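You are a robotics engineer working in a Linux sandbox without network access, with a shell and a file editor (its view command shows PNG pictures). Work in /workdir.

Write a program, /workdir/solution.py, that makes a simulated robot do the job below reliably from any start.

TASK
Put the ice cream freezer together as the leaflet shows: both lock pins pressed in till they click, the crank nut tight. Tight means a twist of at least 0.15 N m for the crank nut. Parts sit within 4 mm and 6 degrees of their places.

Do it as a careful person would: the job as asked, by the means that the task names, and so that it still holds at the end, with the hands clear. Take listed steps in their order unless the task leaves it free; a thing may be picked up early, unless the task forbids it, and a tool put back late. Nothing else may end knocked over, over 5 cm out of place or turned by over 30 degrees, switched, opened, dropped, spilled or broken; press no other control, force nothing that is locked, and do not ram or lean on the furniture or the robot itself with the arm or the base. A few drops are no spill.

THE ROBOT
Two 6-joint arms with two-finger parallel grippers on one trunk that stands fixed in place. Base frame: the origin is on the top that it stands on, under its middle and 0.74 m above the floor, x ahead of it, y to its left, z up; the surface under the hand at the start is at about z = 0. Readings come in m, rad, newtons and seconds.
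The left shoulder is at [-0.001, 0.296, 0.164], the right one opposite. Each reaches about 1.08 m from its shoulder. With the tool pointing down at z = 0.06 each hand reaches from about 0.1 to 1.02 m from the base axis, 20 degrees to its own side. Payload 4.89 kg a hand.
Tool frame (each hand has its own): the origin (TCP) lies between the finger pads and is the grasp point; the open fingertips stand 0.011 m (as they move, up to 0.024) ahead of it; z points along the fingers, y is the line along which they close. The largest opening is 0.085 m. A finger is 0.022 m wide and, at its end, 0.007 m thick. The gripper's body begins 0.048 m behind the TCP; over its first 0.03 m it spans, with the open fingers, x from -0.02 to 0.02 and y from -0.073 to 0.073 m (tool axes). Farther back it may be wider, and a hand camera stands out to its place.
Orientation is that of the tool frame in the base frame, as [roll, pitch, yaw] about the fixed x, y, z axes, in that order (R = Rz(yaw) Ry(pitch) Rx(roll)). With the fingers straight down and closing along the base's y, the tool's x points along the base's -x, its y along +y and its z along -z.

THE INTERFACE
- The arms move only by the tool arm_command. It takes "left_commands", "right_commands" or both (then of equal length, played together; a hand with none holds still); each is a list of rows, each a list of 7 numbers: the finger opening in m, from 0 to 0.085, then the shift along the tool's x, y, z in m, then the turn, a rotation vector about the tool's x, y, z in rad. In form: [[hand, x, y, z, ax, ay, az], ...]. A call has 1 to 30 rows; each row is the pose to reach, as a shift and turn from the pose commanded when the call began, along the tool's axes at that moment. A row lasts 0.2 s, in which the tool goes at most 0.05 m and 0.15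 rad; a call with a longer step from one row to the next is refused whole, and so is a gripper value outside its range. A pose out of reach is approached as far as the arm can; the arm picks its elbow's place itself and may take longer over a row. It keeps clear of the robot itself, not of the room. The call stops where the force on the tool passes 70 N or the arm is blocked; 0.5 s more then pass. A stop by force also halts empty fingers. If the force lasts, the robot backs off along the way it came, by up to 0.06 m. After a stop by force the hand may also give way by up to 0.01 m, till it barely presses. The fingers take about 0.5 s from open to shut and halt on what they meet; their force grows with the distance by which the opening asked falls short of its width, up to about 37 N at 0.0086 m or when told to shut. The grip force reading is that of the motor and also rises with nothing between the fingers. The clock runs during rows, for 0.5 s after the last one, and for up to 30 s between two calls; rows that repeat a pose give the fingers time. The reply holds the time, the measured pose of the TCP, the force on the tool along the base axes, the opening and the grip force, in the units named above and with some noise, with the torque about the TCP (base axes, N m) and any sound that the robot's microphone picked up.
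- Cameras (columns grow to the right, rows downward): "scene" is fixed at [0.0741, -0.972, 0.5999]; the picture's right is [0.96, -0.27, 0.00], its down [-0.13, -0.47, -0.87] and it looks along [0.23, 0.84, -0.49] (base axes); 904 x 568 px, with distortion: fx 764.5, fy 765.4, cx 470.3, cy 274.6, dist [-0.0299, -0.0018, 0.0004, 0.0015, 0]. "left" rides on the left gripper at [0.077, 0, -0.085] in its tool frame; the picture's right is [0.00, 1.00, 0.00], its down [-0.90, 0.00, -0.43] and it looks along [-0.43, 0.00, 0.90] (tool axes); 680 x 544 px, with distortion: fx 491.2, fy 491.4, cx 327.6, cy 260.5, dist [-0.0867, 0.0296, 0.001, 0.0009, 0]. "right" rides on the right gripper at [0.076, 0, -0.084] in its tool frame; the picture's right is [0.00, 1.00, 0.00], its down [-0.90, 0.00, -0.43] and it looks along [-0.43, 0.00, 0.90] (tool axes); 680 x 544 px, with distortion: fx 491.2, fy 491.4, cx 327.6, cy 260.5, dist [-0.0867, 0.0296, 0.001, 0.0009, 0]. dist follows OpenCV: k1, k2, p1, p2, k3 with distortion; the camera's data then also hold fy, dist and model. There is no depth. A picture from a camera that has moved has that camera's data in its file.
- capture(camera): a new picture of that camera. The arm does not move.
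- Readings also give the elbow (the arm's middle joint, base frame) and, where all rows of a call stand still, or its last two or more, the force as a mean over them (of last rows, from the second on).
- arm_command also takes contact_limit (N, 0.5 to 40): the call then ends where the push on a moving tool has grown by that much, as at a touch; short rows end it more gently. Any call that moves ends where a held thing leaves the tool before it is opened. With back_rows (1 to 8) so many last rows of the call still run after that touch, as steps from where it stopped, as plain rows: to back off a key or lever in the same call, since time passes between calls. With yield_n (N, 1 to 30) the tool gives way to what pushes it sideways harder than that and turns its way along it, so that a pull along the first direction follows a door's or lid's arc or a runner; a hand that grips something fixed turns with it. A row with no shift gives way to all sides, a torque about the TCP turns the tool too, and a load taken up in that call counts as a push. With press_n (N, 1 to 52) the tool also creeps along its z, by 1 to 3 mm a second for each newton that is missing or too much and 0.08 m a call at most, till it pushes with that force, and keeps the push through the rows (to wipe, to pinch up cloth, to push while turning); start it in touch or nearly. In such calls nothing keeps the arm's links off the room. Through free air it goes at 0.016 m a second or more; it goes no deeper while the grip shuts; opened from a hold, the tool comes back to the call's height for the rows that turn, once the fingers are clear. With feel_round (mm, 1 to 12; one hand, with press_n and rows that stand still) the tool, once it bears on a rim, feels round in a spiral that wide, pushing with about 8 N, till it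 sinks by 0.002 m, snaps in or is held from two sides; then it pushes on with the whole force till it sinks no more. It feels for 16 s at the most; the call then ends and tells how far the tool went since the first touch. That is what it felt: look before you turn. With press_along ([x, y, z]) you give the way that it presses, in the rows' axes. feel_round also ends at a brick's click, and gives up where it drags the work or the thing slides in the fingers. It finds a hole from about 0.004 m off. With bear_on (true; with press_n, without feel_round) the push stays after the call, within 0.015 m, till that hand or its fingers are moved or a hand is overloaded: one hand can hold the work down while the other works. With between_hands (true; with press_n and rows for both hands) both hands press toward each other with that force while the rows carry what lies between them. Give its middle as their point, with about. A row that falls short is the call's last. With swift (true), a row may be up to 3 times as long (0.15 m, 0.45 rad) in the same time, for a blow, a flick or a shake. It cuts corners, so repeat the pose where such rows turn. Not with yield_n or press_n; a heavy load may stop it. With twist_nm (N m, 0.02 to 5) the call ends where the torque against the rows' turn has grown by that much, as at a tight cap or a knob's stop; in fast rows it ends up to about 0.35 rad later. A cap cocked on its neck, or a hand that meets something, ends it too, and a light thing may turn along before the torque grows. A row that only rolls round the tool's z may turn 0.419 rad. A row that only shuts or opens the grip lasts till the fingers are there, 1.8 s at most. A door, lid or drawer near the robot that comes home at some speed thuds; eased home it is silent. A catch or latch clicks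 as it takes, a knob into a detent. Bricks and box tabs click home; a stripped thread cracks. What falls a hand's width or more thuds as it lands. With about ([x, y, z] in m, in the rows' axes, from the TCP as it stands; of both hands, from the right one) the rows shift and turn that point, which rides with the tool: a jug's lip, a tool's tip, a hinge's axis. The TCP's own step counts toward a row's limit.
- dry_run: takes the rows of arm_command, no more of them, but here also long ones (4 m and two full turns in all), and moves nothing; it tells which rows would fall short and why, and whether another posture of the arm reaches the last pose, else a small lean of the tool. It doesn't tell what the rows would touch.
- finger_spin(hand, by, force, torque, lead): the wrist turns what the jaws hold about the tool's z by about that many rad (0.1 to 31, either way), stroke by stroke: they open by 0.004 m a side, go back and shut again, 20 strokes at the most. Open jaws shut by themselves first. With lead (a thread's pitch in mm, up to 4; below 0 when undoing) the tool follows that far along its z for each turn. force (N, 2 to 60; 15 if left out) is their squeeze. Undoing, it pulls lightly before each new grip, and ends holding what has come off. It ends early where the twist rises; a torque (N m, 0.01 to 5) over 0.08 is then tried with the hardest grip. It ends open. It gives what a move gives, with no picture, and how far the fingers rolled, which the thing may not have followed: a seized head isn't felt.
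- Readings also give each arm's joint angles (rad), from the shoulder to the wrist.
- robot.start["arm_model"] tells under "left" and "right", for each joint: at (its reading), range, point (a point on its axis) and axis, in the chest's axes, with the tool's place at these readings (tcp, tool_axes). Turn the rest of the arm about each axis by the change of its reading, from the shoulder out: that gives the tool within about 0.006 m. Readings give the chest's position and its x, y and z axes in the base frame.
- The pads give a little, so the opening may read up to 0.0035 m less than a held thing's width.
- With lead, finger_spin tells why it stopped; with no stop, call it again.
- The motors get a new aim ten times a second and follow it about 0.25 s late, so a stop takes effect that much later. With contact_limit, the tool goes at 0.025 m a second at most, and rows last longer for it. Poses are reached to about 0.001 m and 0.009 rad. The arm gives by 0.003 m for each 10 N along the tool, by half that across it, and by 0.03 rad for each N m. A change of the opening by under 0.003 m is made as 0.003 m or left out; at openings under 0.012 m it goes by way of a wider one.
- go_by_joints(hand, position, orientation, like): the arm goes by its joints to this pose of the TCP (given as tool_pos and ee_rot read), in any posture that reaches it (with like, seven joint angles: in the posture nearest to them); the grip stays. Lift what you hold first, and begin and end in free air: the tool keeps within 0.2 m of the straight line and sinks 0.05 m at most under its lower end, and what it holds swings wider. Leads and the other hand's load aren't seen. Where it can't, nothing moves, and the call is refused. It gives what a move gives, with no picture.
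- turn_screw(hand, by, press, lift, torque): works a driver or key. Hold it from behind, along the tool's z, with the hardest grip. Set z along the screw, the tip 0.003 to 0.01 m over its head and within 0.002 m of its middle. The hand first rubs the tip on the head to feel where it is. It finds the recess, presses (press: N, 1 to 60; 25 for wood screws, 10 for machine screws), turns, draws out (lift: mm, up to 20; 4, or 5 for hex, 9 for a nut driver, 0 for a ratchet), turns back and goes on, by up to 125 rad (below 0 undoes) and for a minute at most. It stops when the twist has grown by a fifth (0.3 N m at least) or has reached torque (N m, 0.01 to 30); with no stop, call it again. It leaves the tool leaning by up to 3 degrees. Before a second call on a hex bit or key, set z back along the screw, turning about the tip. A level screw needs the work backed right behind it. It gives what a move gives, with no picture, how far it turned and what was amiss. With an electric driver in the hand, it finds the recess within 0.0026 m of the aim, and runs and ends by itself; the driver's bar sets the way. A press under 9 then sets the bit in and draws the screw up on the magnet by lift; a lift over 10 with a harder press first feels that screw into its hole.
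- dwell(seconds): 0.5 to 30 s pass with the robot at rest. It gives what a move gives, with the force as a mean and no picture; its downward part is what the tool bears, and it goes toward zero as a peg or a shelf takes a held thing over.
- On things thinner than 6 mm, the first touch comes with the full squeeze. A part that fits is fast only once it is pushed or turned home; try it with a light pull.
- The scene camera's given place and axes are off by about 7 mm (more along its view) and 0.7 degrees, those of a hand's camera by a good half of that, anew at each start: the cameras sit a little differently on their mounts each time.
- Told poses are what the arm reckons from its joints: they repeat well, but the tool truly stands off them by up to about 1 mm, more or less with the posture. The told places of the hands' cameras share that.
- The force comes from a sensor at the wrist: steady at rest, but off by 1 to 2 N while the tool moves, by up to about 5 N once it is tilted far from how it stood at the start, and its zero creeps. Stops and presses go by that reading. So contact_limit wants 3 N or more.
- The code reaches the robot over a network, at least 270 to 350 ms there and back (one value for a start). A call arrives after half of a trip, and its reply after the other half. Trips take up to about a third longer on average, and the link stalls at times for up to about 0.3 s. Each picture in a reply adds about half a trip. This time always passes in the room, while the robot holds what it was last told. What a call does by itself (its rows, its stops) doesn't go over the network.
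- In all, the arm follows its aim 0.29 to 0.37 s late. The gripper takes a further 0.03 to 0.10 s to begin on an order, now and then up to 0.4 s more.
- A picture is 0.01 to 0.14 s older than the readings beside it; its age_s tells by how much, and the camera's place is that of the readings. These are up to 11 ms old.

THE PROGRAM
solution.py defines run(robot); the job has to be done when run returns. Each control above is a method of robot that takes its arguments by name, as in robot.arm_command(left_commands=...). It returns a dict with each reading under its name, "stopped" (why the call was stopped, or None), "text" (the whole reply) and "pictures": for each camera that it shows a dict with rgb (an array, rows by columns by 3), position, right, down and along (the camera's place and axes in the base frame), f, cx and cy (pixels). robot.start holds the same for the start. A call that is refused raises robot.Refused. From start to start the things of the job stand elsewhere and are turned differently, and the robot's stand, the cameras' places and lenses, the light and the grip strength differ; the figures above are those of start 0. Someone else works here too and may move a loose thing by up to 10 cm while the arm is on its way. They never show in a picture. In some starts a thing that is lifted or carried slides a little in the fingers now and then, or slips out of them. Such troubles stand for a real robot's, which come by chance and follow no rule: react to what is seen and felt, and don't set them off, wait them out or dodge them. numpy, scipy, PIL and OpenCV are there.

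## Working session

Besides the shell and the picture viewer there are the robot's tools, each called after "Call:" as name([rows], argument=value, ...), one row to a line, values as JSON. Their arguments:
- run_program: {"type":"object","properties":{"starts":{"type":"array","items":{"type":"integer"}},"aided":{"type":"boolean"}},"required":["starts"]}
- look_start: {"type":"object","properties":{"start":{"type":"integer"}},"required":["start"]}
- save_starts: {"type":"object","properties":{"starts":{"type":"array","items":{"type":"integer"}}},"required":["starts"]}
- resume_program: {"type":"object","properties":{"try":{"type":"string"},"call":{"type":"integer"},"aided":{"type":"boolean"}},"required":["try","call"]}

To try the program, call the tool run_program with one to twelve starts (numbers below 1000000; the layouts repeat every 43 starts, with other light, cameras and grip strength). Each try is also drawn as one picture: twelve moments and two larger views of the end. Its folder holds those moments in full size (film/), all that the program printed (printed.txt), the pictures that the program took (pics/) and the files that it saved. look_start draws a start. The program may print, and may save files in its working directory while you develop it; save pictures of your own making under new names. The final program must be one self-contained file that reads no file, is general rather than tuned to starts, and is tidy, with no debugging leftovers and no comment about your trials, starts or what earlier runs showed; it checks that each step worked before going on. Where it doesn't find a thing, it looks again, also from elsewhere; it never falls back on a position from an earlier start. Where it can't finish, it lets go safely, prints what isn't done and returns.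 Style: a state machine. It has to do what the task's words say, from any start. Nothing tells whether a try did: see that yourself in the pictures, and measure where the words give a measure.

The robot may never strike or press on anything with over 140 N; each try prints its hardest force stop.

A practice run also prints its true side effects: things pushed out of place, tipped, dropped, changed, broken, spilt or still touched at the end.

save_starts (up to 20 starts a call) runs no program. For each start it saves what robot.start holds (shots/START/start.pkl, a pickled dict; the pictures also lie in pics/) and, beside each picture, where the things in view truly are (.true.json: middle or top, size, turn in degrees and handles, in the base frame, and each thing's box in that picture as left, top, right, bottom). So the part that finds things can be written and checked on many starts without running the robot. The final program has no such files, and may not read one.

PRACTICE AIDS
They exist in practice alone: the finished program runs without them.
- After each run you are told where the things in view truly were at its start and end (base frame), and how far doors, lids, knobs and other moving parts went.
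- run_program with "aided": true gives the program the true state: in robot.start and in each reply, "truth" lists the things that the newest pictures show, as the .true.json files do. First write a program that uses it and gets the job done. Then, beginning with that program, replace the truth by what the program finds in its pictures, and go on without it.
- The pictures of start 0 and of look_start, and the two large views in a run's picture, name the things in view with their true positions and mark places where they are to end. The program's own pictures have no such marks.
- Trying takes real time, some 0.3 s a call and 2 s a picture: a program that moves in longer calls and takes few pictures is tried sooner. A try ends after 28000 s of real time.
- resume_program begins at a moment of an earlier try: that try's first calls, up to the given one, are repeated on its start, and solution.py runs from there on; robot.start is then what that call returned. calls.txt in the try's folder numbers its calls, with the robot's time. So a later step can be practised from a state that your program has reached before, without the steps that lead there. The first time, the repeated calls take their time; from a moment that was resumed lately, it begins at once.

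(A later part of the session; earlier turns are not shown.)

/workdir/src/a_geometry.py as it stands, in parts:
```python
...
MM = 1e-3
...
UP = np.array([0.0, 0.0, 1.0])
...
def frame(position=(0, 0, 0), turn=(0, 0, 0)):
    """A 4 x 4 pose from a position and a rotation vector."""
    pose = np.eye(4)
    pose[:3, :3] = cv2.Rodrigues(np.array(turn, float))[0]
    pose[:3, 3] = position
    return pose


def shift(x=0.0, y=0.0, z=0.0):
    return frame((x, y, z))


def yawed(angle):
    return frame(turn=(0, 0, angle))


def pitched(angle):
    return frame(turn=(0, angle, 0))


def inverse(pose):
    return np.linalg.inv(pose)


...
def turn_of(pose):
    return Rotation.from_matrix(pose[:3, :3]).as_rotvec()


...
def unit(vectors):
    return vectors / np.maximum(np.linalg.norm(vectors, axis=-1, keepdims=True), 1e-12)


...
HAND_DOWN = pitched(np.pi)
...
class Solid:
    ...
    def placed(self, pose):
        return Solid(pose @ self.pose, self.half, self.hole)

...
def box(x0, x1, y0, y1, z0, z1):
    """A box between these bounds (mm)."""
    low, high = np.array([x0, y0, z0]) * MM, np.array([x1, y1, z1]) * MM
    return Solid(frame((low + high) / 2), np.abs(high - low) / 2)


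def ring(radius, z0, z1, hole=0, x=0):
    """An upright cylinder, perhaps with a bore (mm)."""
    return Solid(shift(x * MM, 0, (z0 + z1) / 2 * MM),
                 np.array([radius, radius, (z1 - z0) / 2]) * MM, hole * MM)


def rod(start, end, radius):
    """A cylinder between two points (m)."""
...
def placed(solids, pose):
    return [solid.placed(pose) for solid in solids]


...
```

```bash
cd /workdir && cat > src/c_arm.py <<'E'


# ----------------------------------------------------------------------- room

@dataclass(eq=False)
class Thing:
    model: Model
    pose: np.ndarray

    @property
    def position(self):
        return self.pose[:3, 3]

    def solids(self):
        return placed(self.model.solids, self.pose)


class Room:
    """Everything that the arms have to keep clear of."""
    POLE = [ring(52, 0, 42), box(-105, 72, -32, 32, 0, 107), rod((0, 0, 0.1), (-0.14, 0, 0.64), 0.019),
            box(-330, -30, -90, 90, 620, 950)]

    def __init__(self):
        self.things = []
        self.arms = []
        self.left_wall, self.front_wall = 640, 790
        self.unseen = [box(140, 790, -700, 640, 0, 100), box(285, 790, -700, 640, 0, 275),
                       box(150, 285, -100, 640, 0, 215)]

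    def solids(self, without=()):
        walls = [box(-900, 1200, self.left_wall, 1200, 0, 1500),
                 box(self.front_wall, 1200, -1200, 1200, 0, 330)]
        return self.POLE + walls + self.unseen + [
            solid for thing in self.things if thing not in without for solid in thing.solids()]

    def all_of(self, model):
        return [thing for thing in self.things if thing.model is model]


# ------------------------------------------------------------ an arm's geometry

OPEN = 0.085
PAD = 0.011
LINK_RADII = np.array([62, 60, 54, 58, 42, 42, 42, 42]) * MM


def fingertip(width):
    """How far the fingertips stand ahead of the TCP at an opening."""
    return 0.0109 + np.sqrt(0.057 ** 2 - (width / 2 - 0.0052) ** 2) - np.sqrt(0.057 ** 2 - 0.0373 ** 2)


def hand_balls(width):
    """Balls (x, y, z, radius) that cover the gripper and its camera, in the tool frame."""
    tip, pad, spread = fingertip(width) / MM, width / 2 / MM, width / OPEN
    joint = np.array([pad + 25.7, tip - 51])
    knuckle = np.array([55 + 7 * spread, -63 - 24 * spread])
    side = [(x, pad + y, tip - z, 0) for x in (-11, -4, 4, 11) for y in (0, 7.5) for z in (0, 7, 16, 30)]
    for x in (-1, 1):
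        side += [(7 * x, pad + 8.5, tip - 13, 5), (7 * x, pad + 14, tip - 30, 7), (13 * x, *joint, 8),
                 (13 * x, *(joint + (13, -77)) / 2, 7), (20 * x, 25, -48, 0), (20 * x, 8, -48, 0)]
    side += [(0, *knuckle, 14), (0, *(joint + knuckle) / 2, 14), (0, 22, -74, 26), (0, 1, -48, 0)]
    body = [(0, 0, -92, 42), (50, 0, -115, 28), (85, 0, -102, 36)]
    return np.vstack([side, np.array(side) * (1, -1, 1, 1), body]) * MM


def hand_solids(width):
    """The gripper and its camera as boxes, in the tool frame."""
    tip, pad = fingertip(width) / MM, width / 2 / MM
    return [box(-38, 38, -40, 40, -142, -78), box(-20, 20, -70, 70, -95, -48)] + [
        part for s in (1, -1) for part in (
            box(-11.3, 11.3, s * pad, s * (pad + 8), tip - 38, tip + 0.3),
            box(-14, 14, s * (pad + 5), s * (pad + 14), tip - 38, tip - 5),
            box(-14, 14, s * (pad + 5), s * (pad + 24), tip - 45, tip - 19),
            box(-21, 21, s * (pad / 2 + 4), s * (pad + 35), -52, tip - 41))]


def link_gaps(points, links, radii):
    """Distance of points (n, k, 3) from the nearest of some capsules (n, m, 2, 3)."""
    result = np.inf
    for (start, end), radius in zip(links.transpose(1, 2, 0, 3), radii):
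        way, offsets = (end - start)[:, None], points - start[:, None]
        share = np.clip((offsets * way).sum(-1) / (way * way).sum(-1), 0, 1)
        result = np.minimum(result, np.linalg.norm(offsets - share[..., None] * way, axis=-1) - radius)
    return result


class Linkage:
    """Kinematics of one arm with its elbow up, for many postures at once."""

    def __init__(self, start, name):
        model = start['arm_model'][name]
        self.side = 1 if name == 'left' else -1
        self.shoulder = np.array(model['point'][0]) + start['chest position']
        self.limits = np.delete(np.array(model['range']), 2, 0) + (0.07, -0.07)
        self.limits[2, 0], self.limits[4] = 0.4, (0.4, 2.7)

    def compass(self, bearing):
        """Level unit vectors: ahead along the arm, to its left, and toward its wrist's side."""
        ahead = np.stack([np.cos(bearing), np.sin(bearing), 0 * bearing], 1)
        left = np.cross(UP, ahead)
        return ahead, left, -self.side * left

    def chain(self, joints):
        """The tool poses (n, 4, 4) and the links' axes (n, 8, 2, 3) for postures (n, 6)."""
        pan, lift, bend, nod, swing, roll = np.atleast_2d(joints).T[:, :, None]
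        ahead, left, inward = self.compass(-self.side * pan[:, 0])
        shoulder = self.shoulder + 0 * ahead
        elbow = shoulder + 0.007 * inward + 0.425 * (np.sin(lift) * ahead + np.cos(lift) * UP)
        first = elbow + 0.392 * (np.sin(lift + bend) * ahead + np.cos(lift + bend) * UP)
        out = np.cos(lift + bend - nod) * ahead - np.sin(lift + bend - nod) * UP
        second = first + 0.127 * inward
        third = second + 0.1 * out
        z = np.sin(swing) * np.cross(left, out) + np.cos(swing) * inward
        x = self.side * np.sin(roll) * np.cross(z, out) - np.cos(roll) * out
        tools = np.tile(np.eye(4), (len(x), 1, 1))
        tools[:, :3] = np.stack([x, np.cross(z, x), z, third + 0.242 * z], 2)
        links = [(shoulder * (1, 1, 0), shoulder + 0.02 * UP),
                 (shoulder + 0.038 * inward, shoulder + 0.158 * inward),
                 (shoulder + 0.138 * inward, elbow + 0.131 * inward),
                 (elbow + 0.02 * inward, elbow + 0.14 * inward), (elbow, first),
                 (first - 0.013 * inward, second), (second - 0.01 * out, third),
                 (third - 0.02 * z, third + 0.12 * z)]
        return tools, np.array(links).transpose(2, 0, 1, 3)

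    def solve(self, tools):
        """The postures (n, 6) for tool poses; NaN where there is none."""
        tools = np.reshape(tools, (-1, 4, 4))
        x, z = tools[:, :3, 0], tools[:, :3, 2]
        wrist = tools[:, :3, 3] - 0.242 * z - self.shoulder
        with np.errstate(invalid='ignore', divide='ignore'):
            bearing = (np.arctan2(wrist[:, 1], wrist[:, 0])
                       + self.side * np.arcsin(0.134 / np.hypot(wrist[:, 0], wrist[:, 1])))
            ahead, left, inward = self.compass(bearing)
            swing = np.arccos((z * inward).sum(1))
            out = unit(np.cross(z, left))
            dip = np.arctan2(-out[:, 2], (out * ahead).sum(1))
            far, high = (wrist * ahead).sum(1) - 0.1 * np.cos(dip), wrist[:, 2] + 0.1 * np.sin(dip)
            bend = np.arccos((far ** 2 + high ** 2 - 0.425 ** 2 - 0.392 ** 2) / (2 * 0.425 * 0.392))
            lift = np.arctan2(far, high) - np.arctan2(0.392 * np.sin(bend), 0.425 + 0.392 * np.cos(bend))
            roll = np.arctan2(self.side * (x * np.cross(z, out)).sum(1), -(x * out).sum(1))
        joints = np.stack([-self.side * bearing, lift, bend, lift + bend - dip, swing, roll], 1)
        joints[~((joints > self.limits[:, 0]) & (joints < self.limits[:, 1])).all(1)] = np.nan
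        return joints
E
cat > build.sh <<'E'
#!/bin/sh
cd /workdir && cat src/[a-z]_*.py > solution.py
E
chmod +x build.sh
cat > dev/probe.py <<'E'
def run(robot):
    import pickle
    st=robot.start; rng=np.random.default_rng(0); out=[]
    def tool(r,h):
        T=np.eye(4); T[:3,:3]=Rotation.from_euler('xyz',r[h+'_ee_rot']).as_matrix(); T[:3,3]=r[h+'_tool_pos']; return T
    K={h:Linkage(st,h) for h in('left','right')}
    Q={h:np.delete(st[h+'_joint angles'],2) for h in K}
    for h in K: print(np.abs(K[h].chain(Q[h])[0][0]-tool(st,h)).max(), K[h].solve(tool(st,h))-Q[h])
    n=0
    while n<330:
        h=('left','right')[n%2]; k=K[h]; kind=n%3
        yaw=rng.uniform(-np.pi,np.pi); tilt=rng.choice([0,0,rng.uniform(-.8,1.05)])
        if kind<2 or n%2:
            a=-k.side*rng.uniform(-.6,1.5); r=rng.uniform(.1,.24); p=k.shoulder*(1,1,0)+[r*np.cos(a),r*np.sin(a),rng.choice([.025,.04,rng.uniform(.03,.35)])]
        elif n%4: p=np.array([rng.uniform(0,.14),rng.uniform(-.12,.12),rng.uniform(.03,.35)])
        else: p=tool(st,'right' if h=='left' else 'left')[:3,3]+rng.uniform(-.25,.25,3)*(1,1,.5)
        T=shift(*p)@yawed(yaw)@pitched(tilt)@HAND_DOWN; q=k.solve(T)[0]
        if np.isnan(q).any(): continue
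        n+=1
        s=1-(1-np.arange(1,31)/30)**2; qs=Q[h]+(q-Q[h])*s[:,None]; Ts=k.chain(qs)[0]; T0=tool(st,h); w=float(rng.choice([.085,.04]))
        rows=[[w,*map(float,(inverse(T0)@t)[:3,3]),*map(float,turn_of(inverse(T0)@t))] for t in Ts]
        try: r=robot.dry_run(**{h+'_commands':rows}); txt=r['text']
        except robot.Refused as e: txt='REFUSED '+str(e)
        out.append((h,qs,w,txt))
    pickle.dump((out,st),open('probe.pkl','wb'))
E
cat src/a_geometry.py src/b_parts.py src/c_arm.py dev/probe.py > solution.py
```

```text
(no output)
```

Call:
run_program(starts=[3])

```text
start 3: the program ran to its end; ended at 110 s after 330 calls; force stops 0; side effects: none; picture: runs/022_start3/film.png
truly, at the start (base frame, m): freezer tub middle [0.216, -0.026, 0.094], turned -88.0 degrees; cream can middle [0.436, 0.019, 0.064], turned 29.0 degrees; dasher middle [0.428, 0.288, 0.104], turned 166.0 degrees; can lid middle [0.273, 0.285, 0.015], turned 102.0 degrees; freezer bridge middle [0.551, -0.339, 0.009], turned -148.0 degrees; bearing bush middle [0.49, -0.334, 0.012], turned 40.0 degrees; freezer crank middle [0.179, -0.244, 0.026], turned -1.0 degrees; lock pin middle [0.362, -0.492, 0.011], turned -40.0 degrees; lock pin middle [0.377, -0.092, 0.011], turned 147.0 degrees; crank nut middle [0.234, -0.421, 0.012], turned -42.0 degrees; leaflet middle [0.668, 0.033, 0.133], turned -89.0 degrees; pin holder middle [0.375, -0.28, 0.015], turned -90.0 degrees
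truly, at the end (base frame, m): freezer tub middle [0.216, -0.026, 0.094], turned -88.0 degrees; cream can middle [0.436, 0.019, 0.064], turned 29.0 degrees; dasher middle [0.428, 0.288, 0.104], turned 166.0 degrees; can lid middle [0.273, 0.285, 0.015], turned 102.0 degrees; freezer bridge middle [0.551, -0.339, 0.009], turned -148.0 degrees; bearing bush middle [0.49, -0.334, 0.012], turned 40.0 degrees; freezer crank middle [0.179, -0.244, 0.026], turned -1.0 degrees; lock pin middle [0.362, -0.492, 0.011], turned -40.0 degrees; lock pin middle [0.377, -0.092, 0.011], turned 147.0 degrees; crank nut middle [0.234, -0.421, 0.012], turned -42.0 degrees; leaflet middle [0.668, 0.033, 0.133], turned -89.0 degrees; pin holder middle [0.375, -0.28, 0.015], turned -90.0 degrees
0.0017917310241016495 [[-5.09260059e-04  7.98207483e-04  1.08392746e-03 -4.03453388e-05
  -1.61907258e-05 -9.17393873e-04]]
0.000759245132186448 [[-0.00133906  0.00051644 -0.002322   -0.00189833 -0.00060032 -0.00074643]]
```

```bash
cd /workdir && ls -la . src dev && cat src/a_geometry.py
```

```text
.:
total 64
drwxr-xr-x  8 agent agent  4096 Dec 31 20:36 .
drwxr-xr-x 22 root  root   4096 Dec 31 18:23 ..
-rwxr-xr-x  1 agent agent    58 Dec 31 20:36 build.sh
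drwxr-xr-x  2 agent agent  4096 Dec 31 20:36 dev
drwxr-xr-x  2 agent agent  4096 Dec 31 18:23 pics
drwxr-xr-x 26 agent agent  4096 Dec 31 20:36 runs
drwxr-xr-x 35 agent agent  4096 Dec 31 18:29 shots
-rw-r--r--  1 agent agent 23416 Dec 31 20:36 solution.py
drwxr-xr-x  2 agent agent  4096 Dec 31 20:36 src
drwxr-xr-x  3 agent agent  4096 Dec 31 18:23 start0

dev:
total 16860
drwxr-xr-x 2 agent agent    4096 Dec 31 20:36 .
drwxr-xr-x 8 agent agent    4096 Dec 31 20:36 ..
-rw-r--r-- 1 agent agent    2405 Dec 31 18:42 ba.py
-rw-r--r-- 1 agent agent    1538 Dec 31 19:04 base.py
-rw-r--r-- 1 agent agent    1030 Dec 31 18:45 cal.py
-rw-r--r-- 1 agent agent    5151 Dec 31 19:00 explore008.py
-rw-r--r-- 1 agent agent    4272 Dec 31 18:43 fing.py
-rw-r--r-- 1 agent agent     637 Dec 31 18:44 fingeye.pkl
-rw-r--r-- 1 agent agent    2160 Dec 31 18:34 geo.py
-rw-r--r-- 1 agent agent     566 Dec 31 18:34 grid.py
-rw-r--r-- 1 agent agent     637 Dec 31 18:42 handeye.pkl
-rw-r--r-- 1 agent agent    1524 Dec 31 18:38 kin.py
-rw-r--r-- 1 agent agent    1234 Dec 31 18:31 leaf.py
-rw-r--r-- 1 agent agent    1533 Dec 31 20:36 probe.py
-rw-r--r-- 1 agent agent 4287887 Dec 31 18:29 s1.png
-rw-r--r-- 1 agent agent 4434852 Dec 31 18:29 s2.png
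-rw-r--r-- 1 agent agent 4707609 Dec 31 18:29 s3.png
-rw-r--r-- 1 agent agent     453 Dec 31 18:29 sheet.py
-rw-r--r-- 1 agent agent     768 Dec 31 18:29 truth.py
-rw-r--r-- 1 agent agent 1225947 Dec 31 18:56 v.png
-rw-r--r-- 1 agent agent 1023070 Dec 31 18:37 v2.png
-rw-r--r-- 1 agent agent 1461361 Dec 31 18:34 v3.png
-rw-r--r-- 1 agent agent    2126 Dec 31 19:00 x1.py
-rw-r--r-- 1 agent agent    1677 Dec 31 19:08 x2.py
-rw-r--r-- 1 agent agent     771 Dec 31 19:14 x3.py
-rw-r--r-- 1 agent agent    1703 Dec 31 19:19 x4.py
-rw-r--r-- 1 agent agent    2970 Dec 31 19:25 x5.py
-rw-r--r-- 1 agent agent    1262 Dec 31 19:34 x6.py
-rw-r--r-- 1 agent agent    1508 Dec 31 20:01 x7.py
-rw-r--r-- 1 agent agent    1431 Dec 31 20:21 x8.py
-rw-r--r-- 1 agent agent     998 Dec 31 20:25 x9.py
-rw-r--r-- 1 agent agent    1162 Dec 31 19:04 xh.py

src:
total 32
drwxr-xr-x 2 agent agent 4096 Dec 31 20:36 .
drwxr-xr-x 8 agent agent 4096 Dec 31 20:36 ..
-rw-r--r-- 1 agent agent 6862 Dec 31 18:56 a_geometry.py
-rw-r--r-- 1 agent agent 8069 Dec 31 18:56 b_parts.py
-rw-r--r-- 1 agent agent 6952 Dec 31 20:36 c_arm.py
"""Assemble the ice cream freezer with two arms and their hand cameras.

The parts are known as simple solids with edges and colours. These models are
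matched to pictures, both on the table and in the fingers, and they also serve
to keep the arms clear of everything. The job itself is the state machine in
the class Job. Lengths are in metres, except in the part models (millimetres).
"""
import itertools
from dataclasses import dataclass, field

import cv2
import numpy as np
from scipy import ndimage
from scipy.sparse.csgraph import dijkstra
from scipy.spatial.transform import Rotation

MM = 1e-3
DEG = np.pi / 180
UP = np.array([0.0, 0.0, 1.0])


class Trouble(Exception):
    """A step did not go as it should."""


# --------------------------------------------------------------------- frames

def frame(position=(0, 0, 0), turn=(0, 0, 0)):
    """A 4 x 4 pose from a position and a rotation vector."""
    pose = np.eye(4)
    pose[:3, :3] = cv2.Rodrigues(np.array(turn, float))[0]
    pose[:3, 3] = position
    return pose


def shift(x=0.0, y=0.0, z=0.0):
    return frame((x, y, z))


def yawed(angle):
    return frame(turn=(0, 0, angle))


def pitched(angle):
    return frame(turn=(0, angle, 0))


def inverse(pose):
    return np.linalg.inv(pose)


def mapped(pose, points):
    """Points given in a frame, as seen from outside it."""
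    return np.asarray(points) @ pose[:3, :3].T + pose[:3, 3]


def turn_of(pose):
    return Rotation.from_matrix(pose[:3, :3]).as_rotvec()


def heading(pose):
    """The turn of a pose about the vertical, read from its y axis."""
    return np.arctan2(-pose[0, 1], pose[1, 1])


def lean(pose):
    """The angle between a pose's z axis and the vertical."""
    return np.arccos(np.clip(pose[2, 2], -1, 1))


def wrapped(angle, period=2 * np.pi):
    return (angle + period / 2) % period - period / 2


def unit(vectors):
    return vectors / np.maximum(np.linalg.norm(vectors, axis=-1, keepdims=True), 1e-12)


def ramp(value, zero, one):
    return np.clip((value - zero) / (one - zero), 0, 1)


def blend(first, last, share):
    """The pose a share of the way along the straight line between two poses."""
    step = inverse(first) @ last
    return first @ frame(step[:3, 3] * share, turn_of(step) * share)


HAND_DOWN = pitched(np.pi)


# --------------------------------------------------------------------- solids

@dataclass(eq=False)
class Solid:
    """A box with these half sizes or, with a hole radius, a ring about its z axis."""
    pose: np.ndarray
    half: np.ndarray
    hole: float = None

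    def placed(self, pose):
        return Solid(pose @ self.pose, self.half, self.hole)

    def local(self, points):
        return (points - self.pose[:3, 3]) @ self.pose[:3, :3]

    def distance(self, points):
        """Signed distance of points from the surface."""
        p = self.local(points)
        if self.hole is None:
            excess = np.abs(p) - self.half
        else:
            radius = np.hypot(p[:, 0], p[:, 1])
            across = radius - self.half[0]
            if self.hole:
                across = np.maximum(across, self.hole - radius)
            excess = np.stack([across, np.abs(p[:, 2]) - self.half[2]], 1)
        return np.linalg.norm(np.maximum(excess, 0), axis=1) + np.minimum(excess.max(1), 0)

    def hides(self, eye, points):
        """Which points the solid hides from the eye; grazing rays pass."""
        start = self.local(eye)
        way = self.local(points) - start
        way[np.abs(way) < 1e-9] = 1e-9
        half = self.half - 0.3 * MM
        ends = np.stack([(-half - start) / way, (half - start) / way])
        near = np.maximum(ends.min(0).max(1), 0)
        far = np.minimum(ends.max(0).min(1), 1 - 1.2 * MM / np.linalg.norm(way, axis=1))
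        if self.hole is None:
            return near < far
        closest = -(way[:, :2] @ start[:2]) / (way[:, :2] ** 2).sum(1)
        least, first, last = (np.linalg.norm(start[:2] + way[:, :2] * t[:, None], axis=1)
                              for t in (np.clip(closest, near, far), near, far))
        return (near < far) & (least < half[0]) & (np.maximum(first, last) > self.hole + 0.3 * MM)

    def skin(self, step):
        """Points on the surface, about a step apart."""
        x, y, z = (np.linspace(-h, h, int(np.ceil(2 * h / step)) + 1) for h in self.half)
        if self.hole is None:
            points = np.stack(np.meshgrid(x, y, z), -1).reshape(-1, 3)
            points = points[(np.abs(points) > self.half - 1e-9).any(1)]
        else:
            angles = np.linspace(0, 2 * np.pi, max(12, 3 * len(x)), endpoint=False)
            points = np.array([(self.half[0] * np.cos(a), self.half[0] * np.sin(a), h)
                               for a in angles for h in z])
        return mapped(self.pose, points)


def box(x0, x1, y0, y1, z0, z1):
    """A box between these bounds (mm)."""
    low, high = np.array([x0, y0, z0]) * MM, np.array([x1, y1, z1]) * MM
    return Solid(frame((low + high) / 2), np.abs(high - low) / 2)


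def ring(radius, z0, z1, hole=0, x=0):
    """An upright cylinder, perhaps with a bore (mm)."""
    return Solid(shift(x * MM, 0, (z0 + z1) / 2 * MM),
                 np.array([radius, radius, (z1 - z0) / 2]) * MM, hole * MM)


def rod(start, end, radius):
    """A cylinder between two points (m)."""
    start, end = np.asarray(start, float), np.asarray(end, float)
    way = unit(end - start)
    axis = np.cross(UP, way) + (1e-9, 0, 0)
    pose = frame((start + end) / 2, unit(axis) * np.arccos(np.clip(way[2], -1, 1)))
    return Solid(pose, np.array([radius, radius, np.linalg.norm(end - start) / 2]), 0.0)


def placed(solids, pose):
    return [solid.placed(pose) for solid in solids]


def gaps(solids, points, horizon=0.12):
    """Distance of each point from the nearest solid, as far as the horizon."""
    flat = points.reshape(-1, 3)
    result = np.full(len(flat), horizon)
    low, high = flat.min(0) - horizon, flat.max(0) + horizon
    for solid in solids:
        middle, reach = solid.pose[:3, 3], np.abs(solid.pose[:3, :3]) @ solid.half
        if (middle + reach > low).all() and (middle - reach < high).all():
            near = np.flatnonzero((np.abs(flat - middle) < reach + horizon).all(1))
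            result[near] = np.minimum(result[near], solid.distance(flat[near]))
    return result.reshape(points.shape[:-1])


def hidden(solids, eye, points):
    """Which points lie behind any of the solids, seen from the eye."""
    result = np.zeros(len(points), bool)
    sight = unit(points - eye)
    for solid in solids:
        way = solid.pose[:3, 3] - eye
        spare = way @ way - solid.half @ solid.half
        near = np.flatnonzero(~result & (sight @ way > (np.sqrt(spare) if spare > 0 else -np.inf)))
        if len(near):
            result[near] = solid.hides(eye, points[near])
    return result
```

```bash
cd /workdir && cat src/b_parts.py && cat src/c_arm.py
```

```text
# ---------------------------------------------------------------- part models

def circle(radius, z, count, x=0, y=0):
    """Points and tangents of a level circle (mm)."""
    angles = (np.arange(count) + 0.5) * 2 * np.pi / count
    cos, sin, zero = np.cos(angles), np.sin(angles), np.zeros(count)
    points = np.stack([x + radius * cos, y + radius * sin, z + zero], 1)
    return points * MM, np.stack([-sin, cos, zero], 1)


def line(start, end, count):
    """Points and tangents of a straight edge (mm)."""
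    start, end = np.array(start, float), np.array(end, float)
    shares = (np.arange(count)[:, None] + 0.5) / count
    return (start + (end - start) * shares) * MM, np.tile(unit(end - start), (count, 1))


def fourfold(start, end, count):
    """A straight edge with its mirror images in x and y."""
    signs = [np.array([x, y, 1]) for x in (1, -1) for y in (1, -1)]
    return [line(sign * start, sign * end, count) for sign in signs]


def lobes(z, count):
    """The outline of the nut's knob with its eight lobes."""
    def at(angles):
        radius = 14.45 - 0.55 * np.cos(8 * angles)
        return np.stack([radius * np.cos(angles), radius * np.sin(angles), z + 0 * angles], 1) * MM
    angles = (np.arange(count) + 0.5) * 2 * np.pi / count
    return at(angles), unit(at(angles + 0.01) - at(angles - 0.01))


def spots(*curves):
    return np.vstack([points for points, _ in curves])


@dataclass(eq=False)
class Model:
    """What a kind of thing looks like, in its own frame with z up from its foot."""
    name: str
    solids: list
    edges: list                                  # sharp edges
    colours: dict                                # points that show each colour
    flanks: list = field(default_factory=list)   # round walls: x, r0, z0, r1, z1, count
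    period: float = 2 * np.pi                    # its symmetry about z; 0 if round
    rests: tuple = ((0, 0),)                     # ways to lie: lean (degrees), height (mm)

    def outline(self, eye):
        """Points and tangents of the edges, with the flanks' outlines as seen from the eye."""
        curves = list(self.edges)
        for x, r0, z0, r1, z1, count in self.flanks:
            dx, dy, dz = eye / MM - (x, 0, z0)
            cosine = (r0 + (r1 - r0) / (z1 - z0) * dz) / max(np.hypot(dx, dy), 1e-6)
            if abs(cosine) < 0.9:
                for angle in np.arctan2(dy, dx) + np.arccos(cosine) * np.array([1, -1]):
                    cos, sin = np.cos(angle), np.sin(angle)
                    curves.append(line((x + r0 * cos, r0 * sin, z0),
                                       (x + r1 * cos, r1 * sin, z1), count))
        return np.vstack([c[0] for c in curves]), np.vstack([c[1] for c in curves])


TUB = Model(
    'tub',
    solids=[ring(83, 0, 12), ring(86, 12, 55, 74), ring(89.5, 55, 100, 77), ring(92.5, 100, 140, 81)]
    + [part for s in (1, -1) for part in (
        box(86 * s, 114 * s, -21, 21, 132, 176), box(88 * s, 99 * s, -12, 12, 85, 132),
        box(86 * s, 114 * s, 17, 21.5, 176, 187), box(86 * s, 114 * s, -21.5, -17, 176, 187))],
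    edges=[circle(92.3, 140, 48), circle(83, 140, 48), circle(4.4, 176, 16, 100),
           circle(4.4, 176, 16, -100), *fourfold((114, 1, 176), (114, 15, 176), 4),
           *fourfold((86, 1, 176), (86, 15, 176), 4), *fourfold((88, 21.5, 187), (112, 21.5, 187), 6)],
    colours={'wood': spots(circle(87.5, 140, 28))[[1, 2, 3, 5, 8, 10, 11, 12, 15, 16, 17, 19, 22, 24, 25, 26]],
             'green': spots(*fourfold((90, 10, 176), (110, 10, 176), 3))},
    period=np.pi)

CAN = Model(
    'cream can',
    solids=[ring(46, 0, 3), ring(46, 3, 128, 43)],
    edges=[circle(46, 128, 48), circle(43, 128, 48)],
    flanks=[(0, 46, 10, 46, 120, 8)],
    colours={'edged': spots(circle(44.5, 128, 24)), 'plain': spots(circle(30, 128, 8))},
    period=0)

DASHER = Model(
    'dasher',
    solids=[ring(6, 0, 184), ring(4, 184, 208), box(-41, 41, -2.5, 2.5, 0, 8),
            box(-2.5, 2.5, -41, 41, 0, 8), box(29, 41, -2, 2, 8, 92), box(-41, -29, -2, 2, 8, 92),
            box(-40, 40, -3, 3, 92, 99), box(-2.5, 2.5, -30, 30, 28, 40), box(-2.5, 2.5, -30, 30, 60, 72)],
    edges=[circle(3, 208, 16), *fourfold((10, 2.5, 98.5), (38, 2.5, 98.5), 5),
           *fourfold((2.5, 10, 72), (2.5, 29, 72), 3), *fourfold((2.5, 10, 8), (2.5, 40, 8), 4),
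           *fourfold((41, 1, 12), (41, 1, 88), 4)],
    flanks=[(0, 6, 104, 6, 182, 14), (0, 3.9, 187, 3.9, 206, 8)],
    colours={'edged': spots(line((0, 0, 100), (0, 0, 205), 6), line((-40, 0, 96), (40, 0, 96), 6),
                            line((0, -30, 68), (0, 30, 68), 4), line((0, -41, 5), (0, 41, 5), 4))},
    period=np.pi)

LID = Model(
    'lid',
    solids=[ring(50, 0, 8, 47), ring(50, 8, 12, 6.6), ring(16, 12, 30, 6.6)],
    edges=[circle(50, 12, 48), circle(50, 0, 48), circle(16, 30, 32), circle(6.6, 30, 24)],
    flanks=[(0, 16, 13, 16, 29, 4)],
    colours={'blue': spots(circle(42, 12, 16), circle(11, 30, 4))},
    period=0)

BRIDGE = Model(
    'bridge',
    solids=[box(20, 114, -16, 16, 0, 12), box(-114, -20, -16, 16, 0, 12), ring(25, 0, 18, 11),
            box(24, 80, -3, 3, 12, 17), box(-80, -24, -3, 3, 12, 17)],
    edges=[*fourfold((28, 16, 12), (112, 16, 12), 10), *fourfold((28, 16, 0), (112, 16, 0), 6),
           *fourfold((114, 1, 12), (114, 15, 12), 4), circle(25, 18, 32), circle(11, 18, 24),
           circle(5, 12, 16, 100), circle(5, 12, 16, -100)],
    colours={'green': spots(*fourfold((25, 10, 12), (112, 10, 12), 5), circle(19, 18, 8))},
    period=np.pi)

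PIN = Model(
    'lock pin',
    solids=[ring(4, -25, 0), ring(8.5, 0, 2), ring(11, 2, 15.5), ring(8, 15.5, 20)],
    edges=[circle(6, 20, 20), circle(11, 15.5, 28), circle(11, 2.5, 28), circle(8.5, 0, 20),
           circle(2.5, -25, 8)],
    flanks=[(0, 11, 3, 11, 15, 6), (0, 4, -21, 4, -1, 10), (0, 11, 15.5, 6, 20, 3)],
    colours={'red': spots(circle(6, 5, 4), circle(6, 14, 4))},
    period=0, rests=((90, 11),))

BUSH = Model(
    'bush',
    solids=[ring(10.2, 0, 12, 6.3), ring(15, 12, 23, 6.3)],
    edges=[circle(14.7, 23, 36), circle(6.3, 23, 24), circle(15, 12, 36), circle(9.7, 0, 24),
           circle(6.3, 0, 24)],
    flanks=[(0, 15, 12.5, 15, 22, 5), (0, 10.2, 1, 10.2, 11.5, 5)],
    colours={'brass': spots(circle(10.5, 18, 12))},
    period=0, rests=((0, 0), (180, 23), (69, 9.6), (90, 15)))

CRANK = Model(
    'crank',
    solids=[ring(12.5, 0, 14, 4.2), box(10, 82, -7.5, 7.5, 0, 8), ring(11.5, 8, 46, x=75),
            ring(8, 46, 52, x=75)],
    edges=[circle(12.5, 14, 36), circle(12.5, 0, 24), circle(4.2, 14, 20), circle(7, 52, 16, 75),
           *(line((14, y, z), (66, y, z), 10) for y in (-7.5, 7.5) for z in (0, 8))],
    flanks=[(0, 12.5, 1, 12.5, 13, 4)],
    colours={'green': spots(circle(8.5, 14, 6), line((15, 0, 6), (55, 0, 6), 6)),
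             'beech': spots(circle(4, 45, 4, 75))})

NUT = Model(
    'crank nut',
    solids=[ring(9, 0, 10.5), ring(14.2, 10.5, 22), ring(7, 22, 24)],
    edges=[lobes(22, 64), lobes(10.5, 64), circle(9, 0, 20)],
    flanks=[(0, 9, 1, 9, 10, 3)],
    colours={'black': spots(circle(10, 17, 8))},
    period=np.pi / 4)

HOLDER = Model(
    'pin holder',
    solids=[box(-90, 90, -25, 25, 0, 30)],
    edges=[*fourfold((2, 25, 30), (88, 25, 30), 8), *fourfold((90, 2, 30), (90, 23, 30), 4),
           *fourfold((2, 25, 0), (88, 25, 0), 4), circle(5.5, 30, 16, -60), circle(5.5, 30, 16),
           circle(11.2, 30, 24, 60)],
    colours={'brown': spots(*fourfold((0, 17, 30), (88, 17, 30), 5))})


def on_panel(across, up):
    """A point of the leaflet's slanted face, from its lower edge's middle (mm)."""
    return across, -95 + up * np.cos(55 * DEG), 3 + up * np.sin(55 * DEG)


LEAFLET = Model(
    'leaflet',
    solids=[box(-210, 210, 0, 320, -8, 0).placed(frame(np.array(on_panel(0, 0)) * MM, (55 * DEG, 0, 0))),
            box(-210, 210, -60, 97, 0, 4), box(-150, 150, 20, 97, 0, 150)],
    edges=[line(on_panel(-205, 0), on_panel(205, 0), 30),
           *(line(on_panel(x, 5), on_panel(x, 315), 20) for x in (-210, 210))],
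    colours={})



# ----------------------------------------------------------------------- room

@dataclass(eq=False)
class Thing:
    model: Model
    pose: np.ndarray

    @property
    def position(self):
        return self.pose[:3, 3]

    def solids(self):
        return placed(self.model.solids, self.pose)


class Room:
    """Everything that the arms have to keep clear of."""
    POLE = [ring(52, 0, 42), box(-105, 72, -32, 32, 0, 107), rod((0, 0, 0.1), (-0.14, 0, 0.64), 0.019),
            box(-330, -30, -90, 90, 620, 950)]

    def __init__(self):
        self.things = []
        self.arms = []
        self.left_wall, self.front_wall = 640, 790
        self.unseen = [box(140, 790, -700, 640, 0, 100), box(285, 790, -700, 640, 0, 275),
                       box(150, 285, -100, 640, 0, 215)]

    def solids(self, without=()):
        walls = [box(-900, 1200, self.left_wall, 1200, 0, 1500),
                 box(self.front_wall, 1200, -1200, 1200, 0, 330)]
        return self.POLE + walls + self.unseen + [
            solid for thing in self.things if thing not in without for solid in thing.solids()]

    def all_of(self, model):
        return [thing for thing in self.things if thing.model is model]


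# ------------------------------------------------------------ an arm's geometry

OPEN = 0.085
PAD = 0.011
LINK_RADII = np.array([62, 60, 54, 58, 42, 42, 42, 42]) * MM


def fingertip(width):
    """How far the fingertips stand ahead of the TCP at an opening."""
    return 0.0109 + np.sqrt(0.057 ** 2 - (width / 2 - 0.0052) ** 2) - np.sqrt(0.057 ** 2 - 0.0373 ** 2)


def hand_balls(width):
    """Balls (x, y, z, radius) that cover the gripper and its camera, in the tool frame."""
    tip, pad, spread = fingertip(width) / MM, width / 2 / MM, width / OPEN
    joint = np.array([pad + 25.7, tip - 51])
    knuckle = np.array([55 + 7 * spread, -63 - 24 * spread])
    side = [(x, pad + y, tip - z, 0) for x in (-11, -4, 4, 11) for y in (0, 7.5) for z in (0, 7, 16, 30)]
    for x in (-1, 1):
        side += [(7 * x, pad + 8.5, tip - 13, 5), (7 * x, pad + 14, tip - 30, 7), (13 * x, *joint, 8),
                 (13 * x, *(joint + (13, -77)) / 2, 7), (20 * x, 25, -48, 0), (20 * x, 8, -48, 0)]
    side += [(0, *knuckle, 14), (0, *(joint + knuckle) / 2, 14), (0, 22, -74, 26), (0, 1, -48, 0)]
    body = [(0, 0, -92, 42), (50, 0, -115, 28), (85, 0, -102, 36)]
    return np.vstack([side, np.array(side) * (1, -1, 1, 1), body]) * MM


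def hand_solids(width):
    """The gripper and its camera as boxes, in the tool frame."""
    tip, pad = fingertip(width) / MM, width / 2 / MM
    return [box(-38, 38, -40, 40, -142, -78), box(-20, 20, -70, 70, -95, -48)] + [
        part for s in (1, -1) for part in (
            box(-11.3, 11.3, s * pad, s * (pad + 8), tip - 38, tip + 0.3),
            box(-14, 14, s * (pad + 5), s * (pad + 14), tip - 38, tip - 5),
            box(-14, 14, s * (pad + 5), s * (pad + 24), tip - 45, tip - 19),
            box(-21, 21, s * (pad / 2 + 4), s * (pad + 35), -52, tip - 41))]


def link_gaps(points, links, radii):
    """Distance of points (n, k, 3) from the nearest of some capsules (n, m, 2, 3)."""
    result = np.inf
    for (start, end), radius in zip(links.transpose(1, 2, 0, 3), radii):
        way, offsets = (end - start)[:, None], points - start[:, None]
        share = np.clip((offsets * way).sum(-1) / (way * way).sum(-1), 0, 1)
        result = np.minimum(result, np.linalg.norm(offsets - share[..., None] * way, axis=-1) - radius)
    return result


class Linkage:
    """Kinematics of one arm with its elbow up, for many postures at once."""

    def __init__(self, start, name):
        model = start['arm_model'][name]
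        self.side = 1 if name == 'left' else -1
        self.shoulder = np.array(model['point'][0]) + start['chest position']
        self.limits = np.delete(np.array(model['range']), 2, 0) + (0.07, -0.07)
        self.limits[2, 0], self.limits[4] = 0.4, (0.4, 2.7)

    def compass(self, bearing):
        """Level unit vectors: ahead along the arm, to its left, and toward its wrist's side."""
        ahead = np.stack([np.cos(bearing), np.sin(bearing), 0 * bearing], 1)
        left = np.cross(UP, ahead)
        return ahead, left, -self.side * left

    def chain(self, joints):
        """The tool poses (n, 4, 4) and the links' axes (n, 8, 2, 3) for postures (n, 6)."""
        pan, lift, bend, nod, swing, roll = np.atleast_2d(joints).T[:, :, None]
        ahead, left, inward = self.compass(-self.side * pan[:, 0])
        shoulder = self.shoulder + 0 * ahead
        elbow = shoulder + 0.007 * inward + 0.425 * (np.sin(lift) * ahead + np.cos(lift) * UP)
        first = elbow + 0.392 * (np.sin(lift + bend) * ahead + np.cos(lift + bend) * UP)
        out = np.cos(lift + bend - nod) * ahead - np.sin(lift + bend - nod) * UP
        second = first + 0.127 * inward
        third = second + 0.1 * out
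        z = np.sin(swing) * np.cross(left, out) + np.cos(swing) * inward
        x = self.side * np.sin(roll) * np.cross(z, out) - np.cos(roll) * out
        tools = np.tile(np.eye(4), (len(x), 1, 1))
        tools[:, :3] = np.stack([x, np.cross(z, x), z, third + 0.242 * z], 2)
        links = [(shoulder * (1, 1, 0), shoulder + 0.02 * UP),
                 (shoulder + 0.038 * inward, shoulder + 0.158 * inward),
                 (shoulder + 0.138 * inward, elbow + 0.131 * inward),
                 (elbow + 0.02 * inward, elbow + 0.14 * inward), (elbow, first),
                 (first - 0.013 * inward, second), (second - 0.01 * out, third),
                 (third - 0.02 * z, third + 0.12 * z)]
        return tools, np.array(links).transpose(2, 0, 1, 3)

    def solve(self, tools):
        """The postures (n, 6) for tool poses; NaN where there is none."""
        tools = np.reshape(tools, (-1, 4, 4))
        x, z = tools[:, :3, 0], tools[:, :3, 2]
        wrist = tools[:, :3, 3] - 0.242 * z - self.shoulder
        with np.errstate(invalid='ignore', divide='ignore'):
            bearing = (np.arctan2(wrist[:, 1], wrist[:, 0])
                       + self.side * np.arcsin(0.134 / np.hypot(wrist[:, 0], wrist[:, 1])))
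            ahead, left, inward = self.compass(bearing)
            swing = np.arccos((z * inward).sum(1))
            out = unit(np.cross(z, left))
            dip = np.arctan2(-out[:, 2], (out * ahead).sum(1))
            far, high = (wrist * ahead).sum(1) - 0.1 * np.cos(dip), wrist[:, 2] + 0.1 * np.sin(dip)
            bend = np.arccos((far ** 2 + high ** 2 - 0.425 ** 2 - 0.392 ** 2) / (2 * 0.425 * 0.392))
            lift = np.arctan2(far, high) - np.arctan2(0.392 * np.sin(bend), 0.425 + 0.392 * np.cos(bend))
            roll = np.arctan2(self.side * (x * np.cross(z, out)).sum(1), -(x * out).sum(1))
        joints = np.stack([-self.side * bearing, lift, bend, lift + bend - dip, swing, roll], 1)
        joints[~((joints > self.limits[:, 0]) & (joints < self.limits[:, 1])).all(1)] = np.nan
        return joints
```

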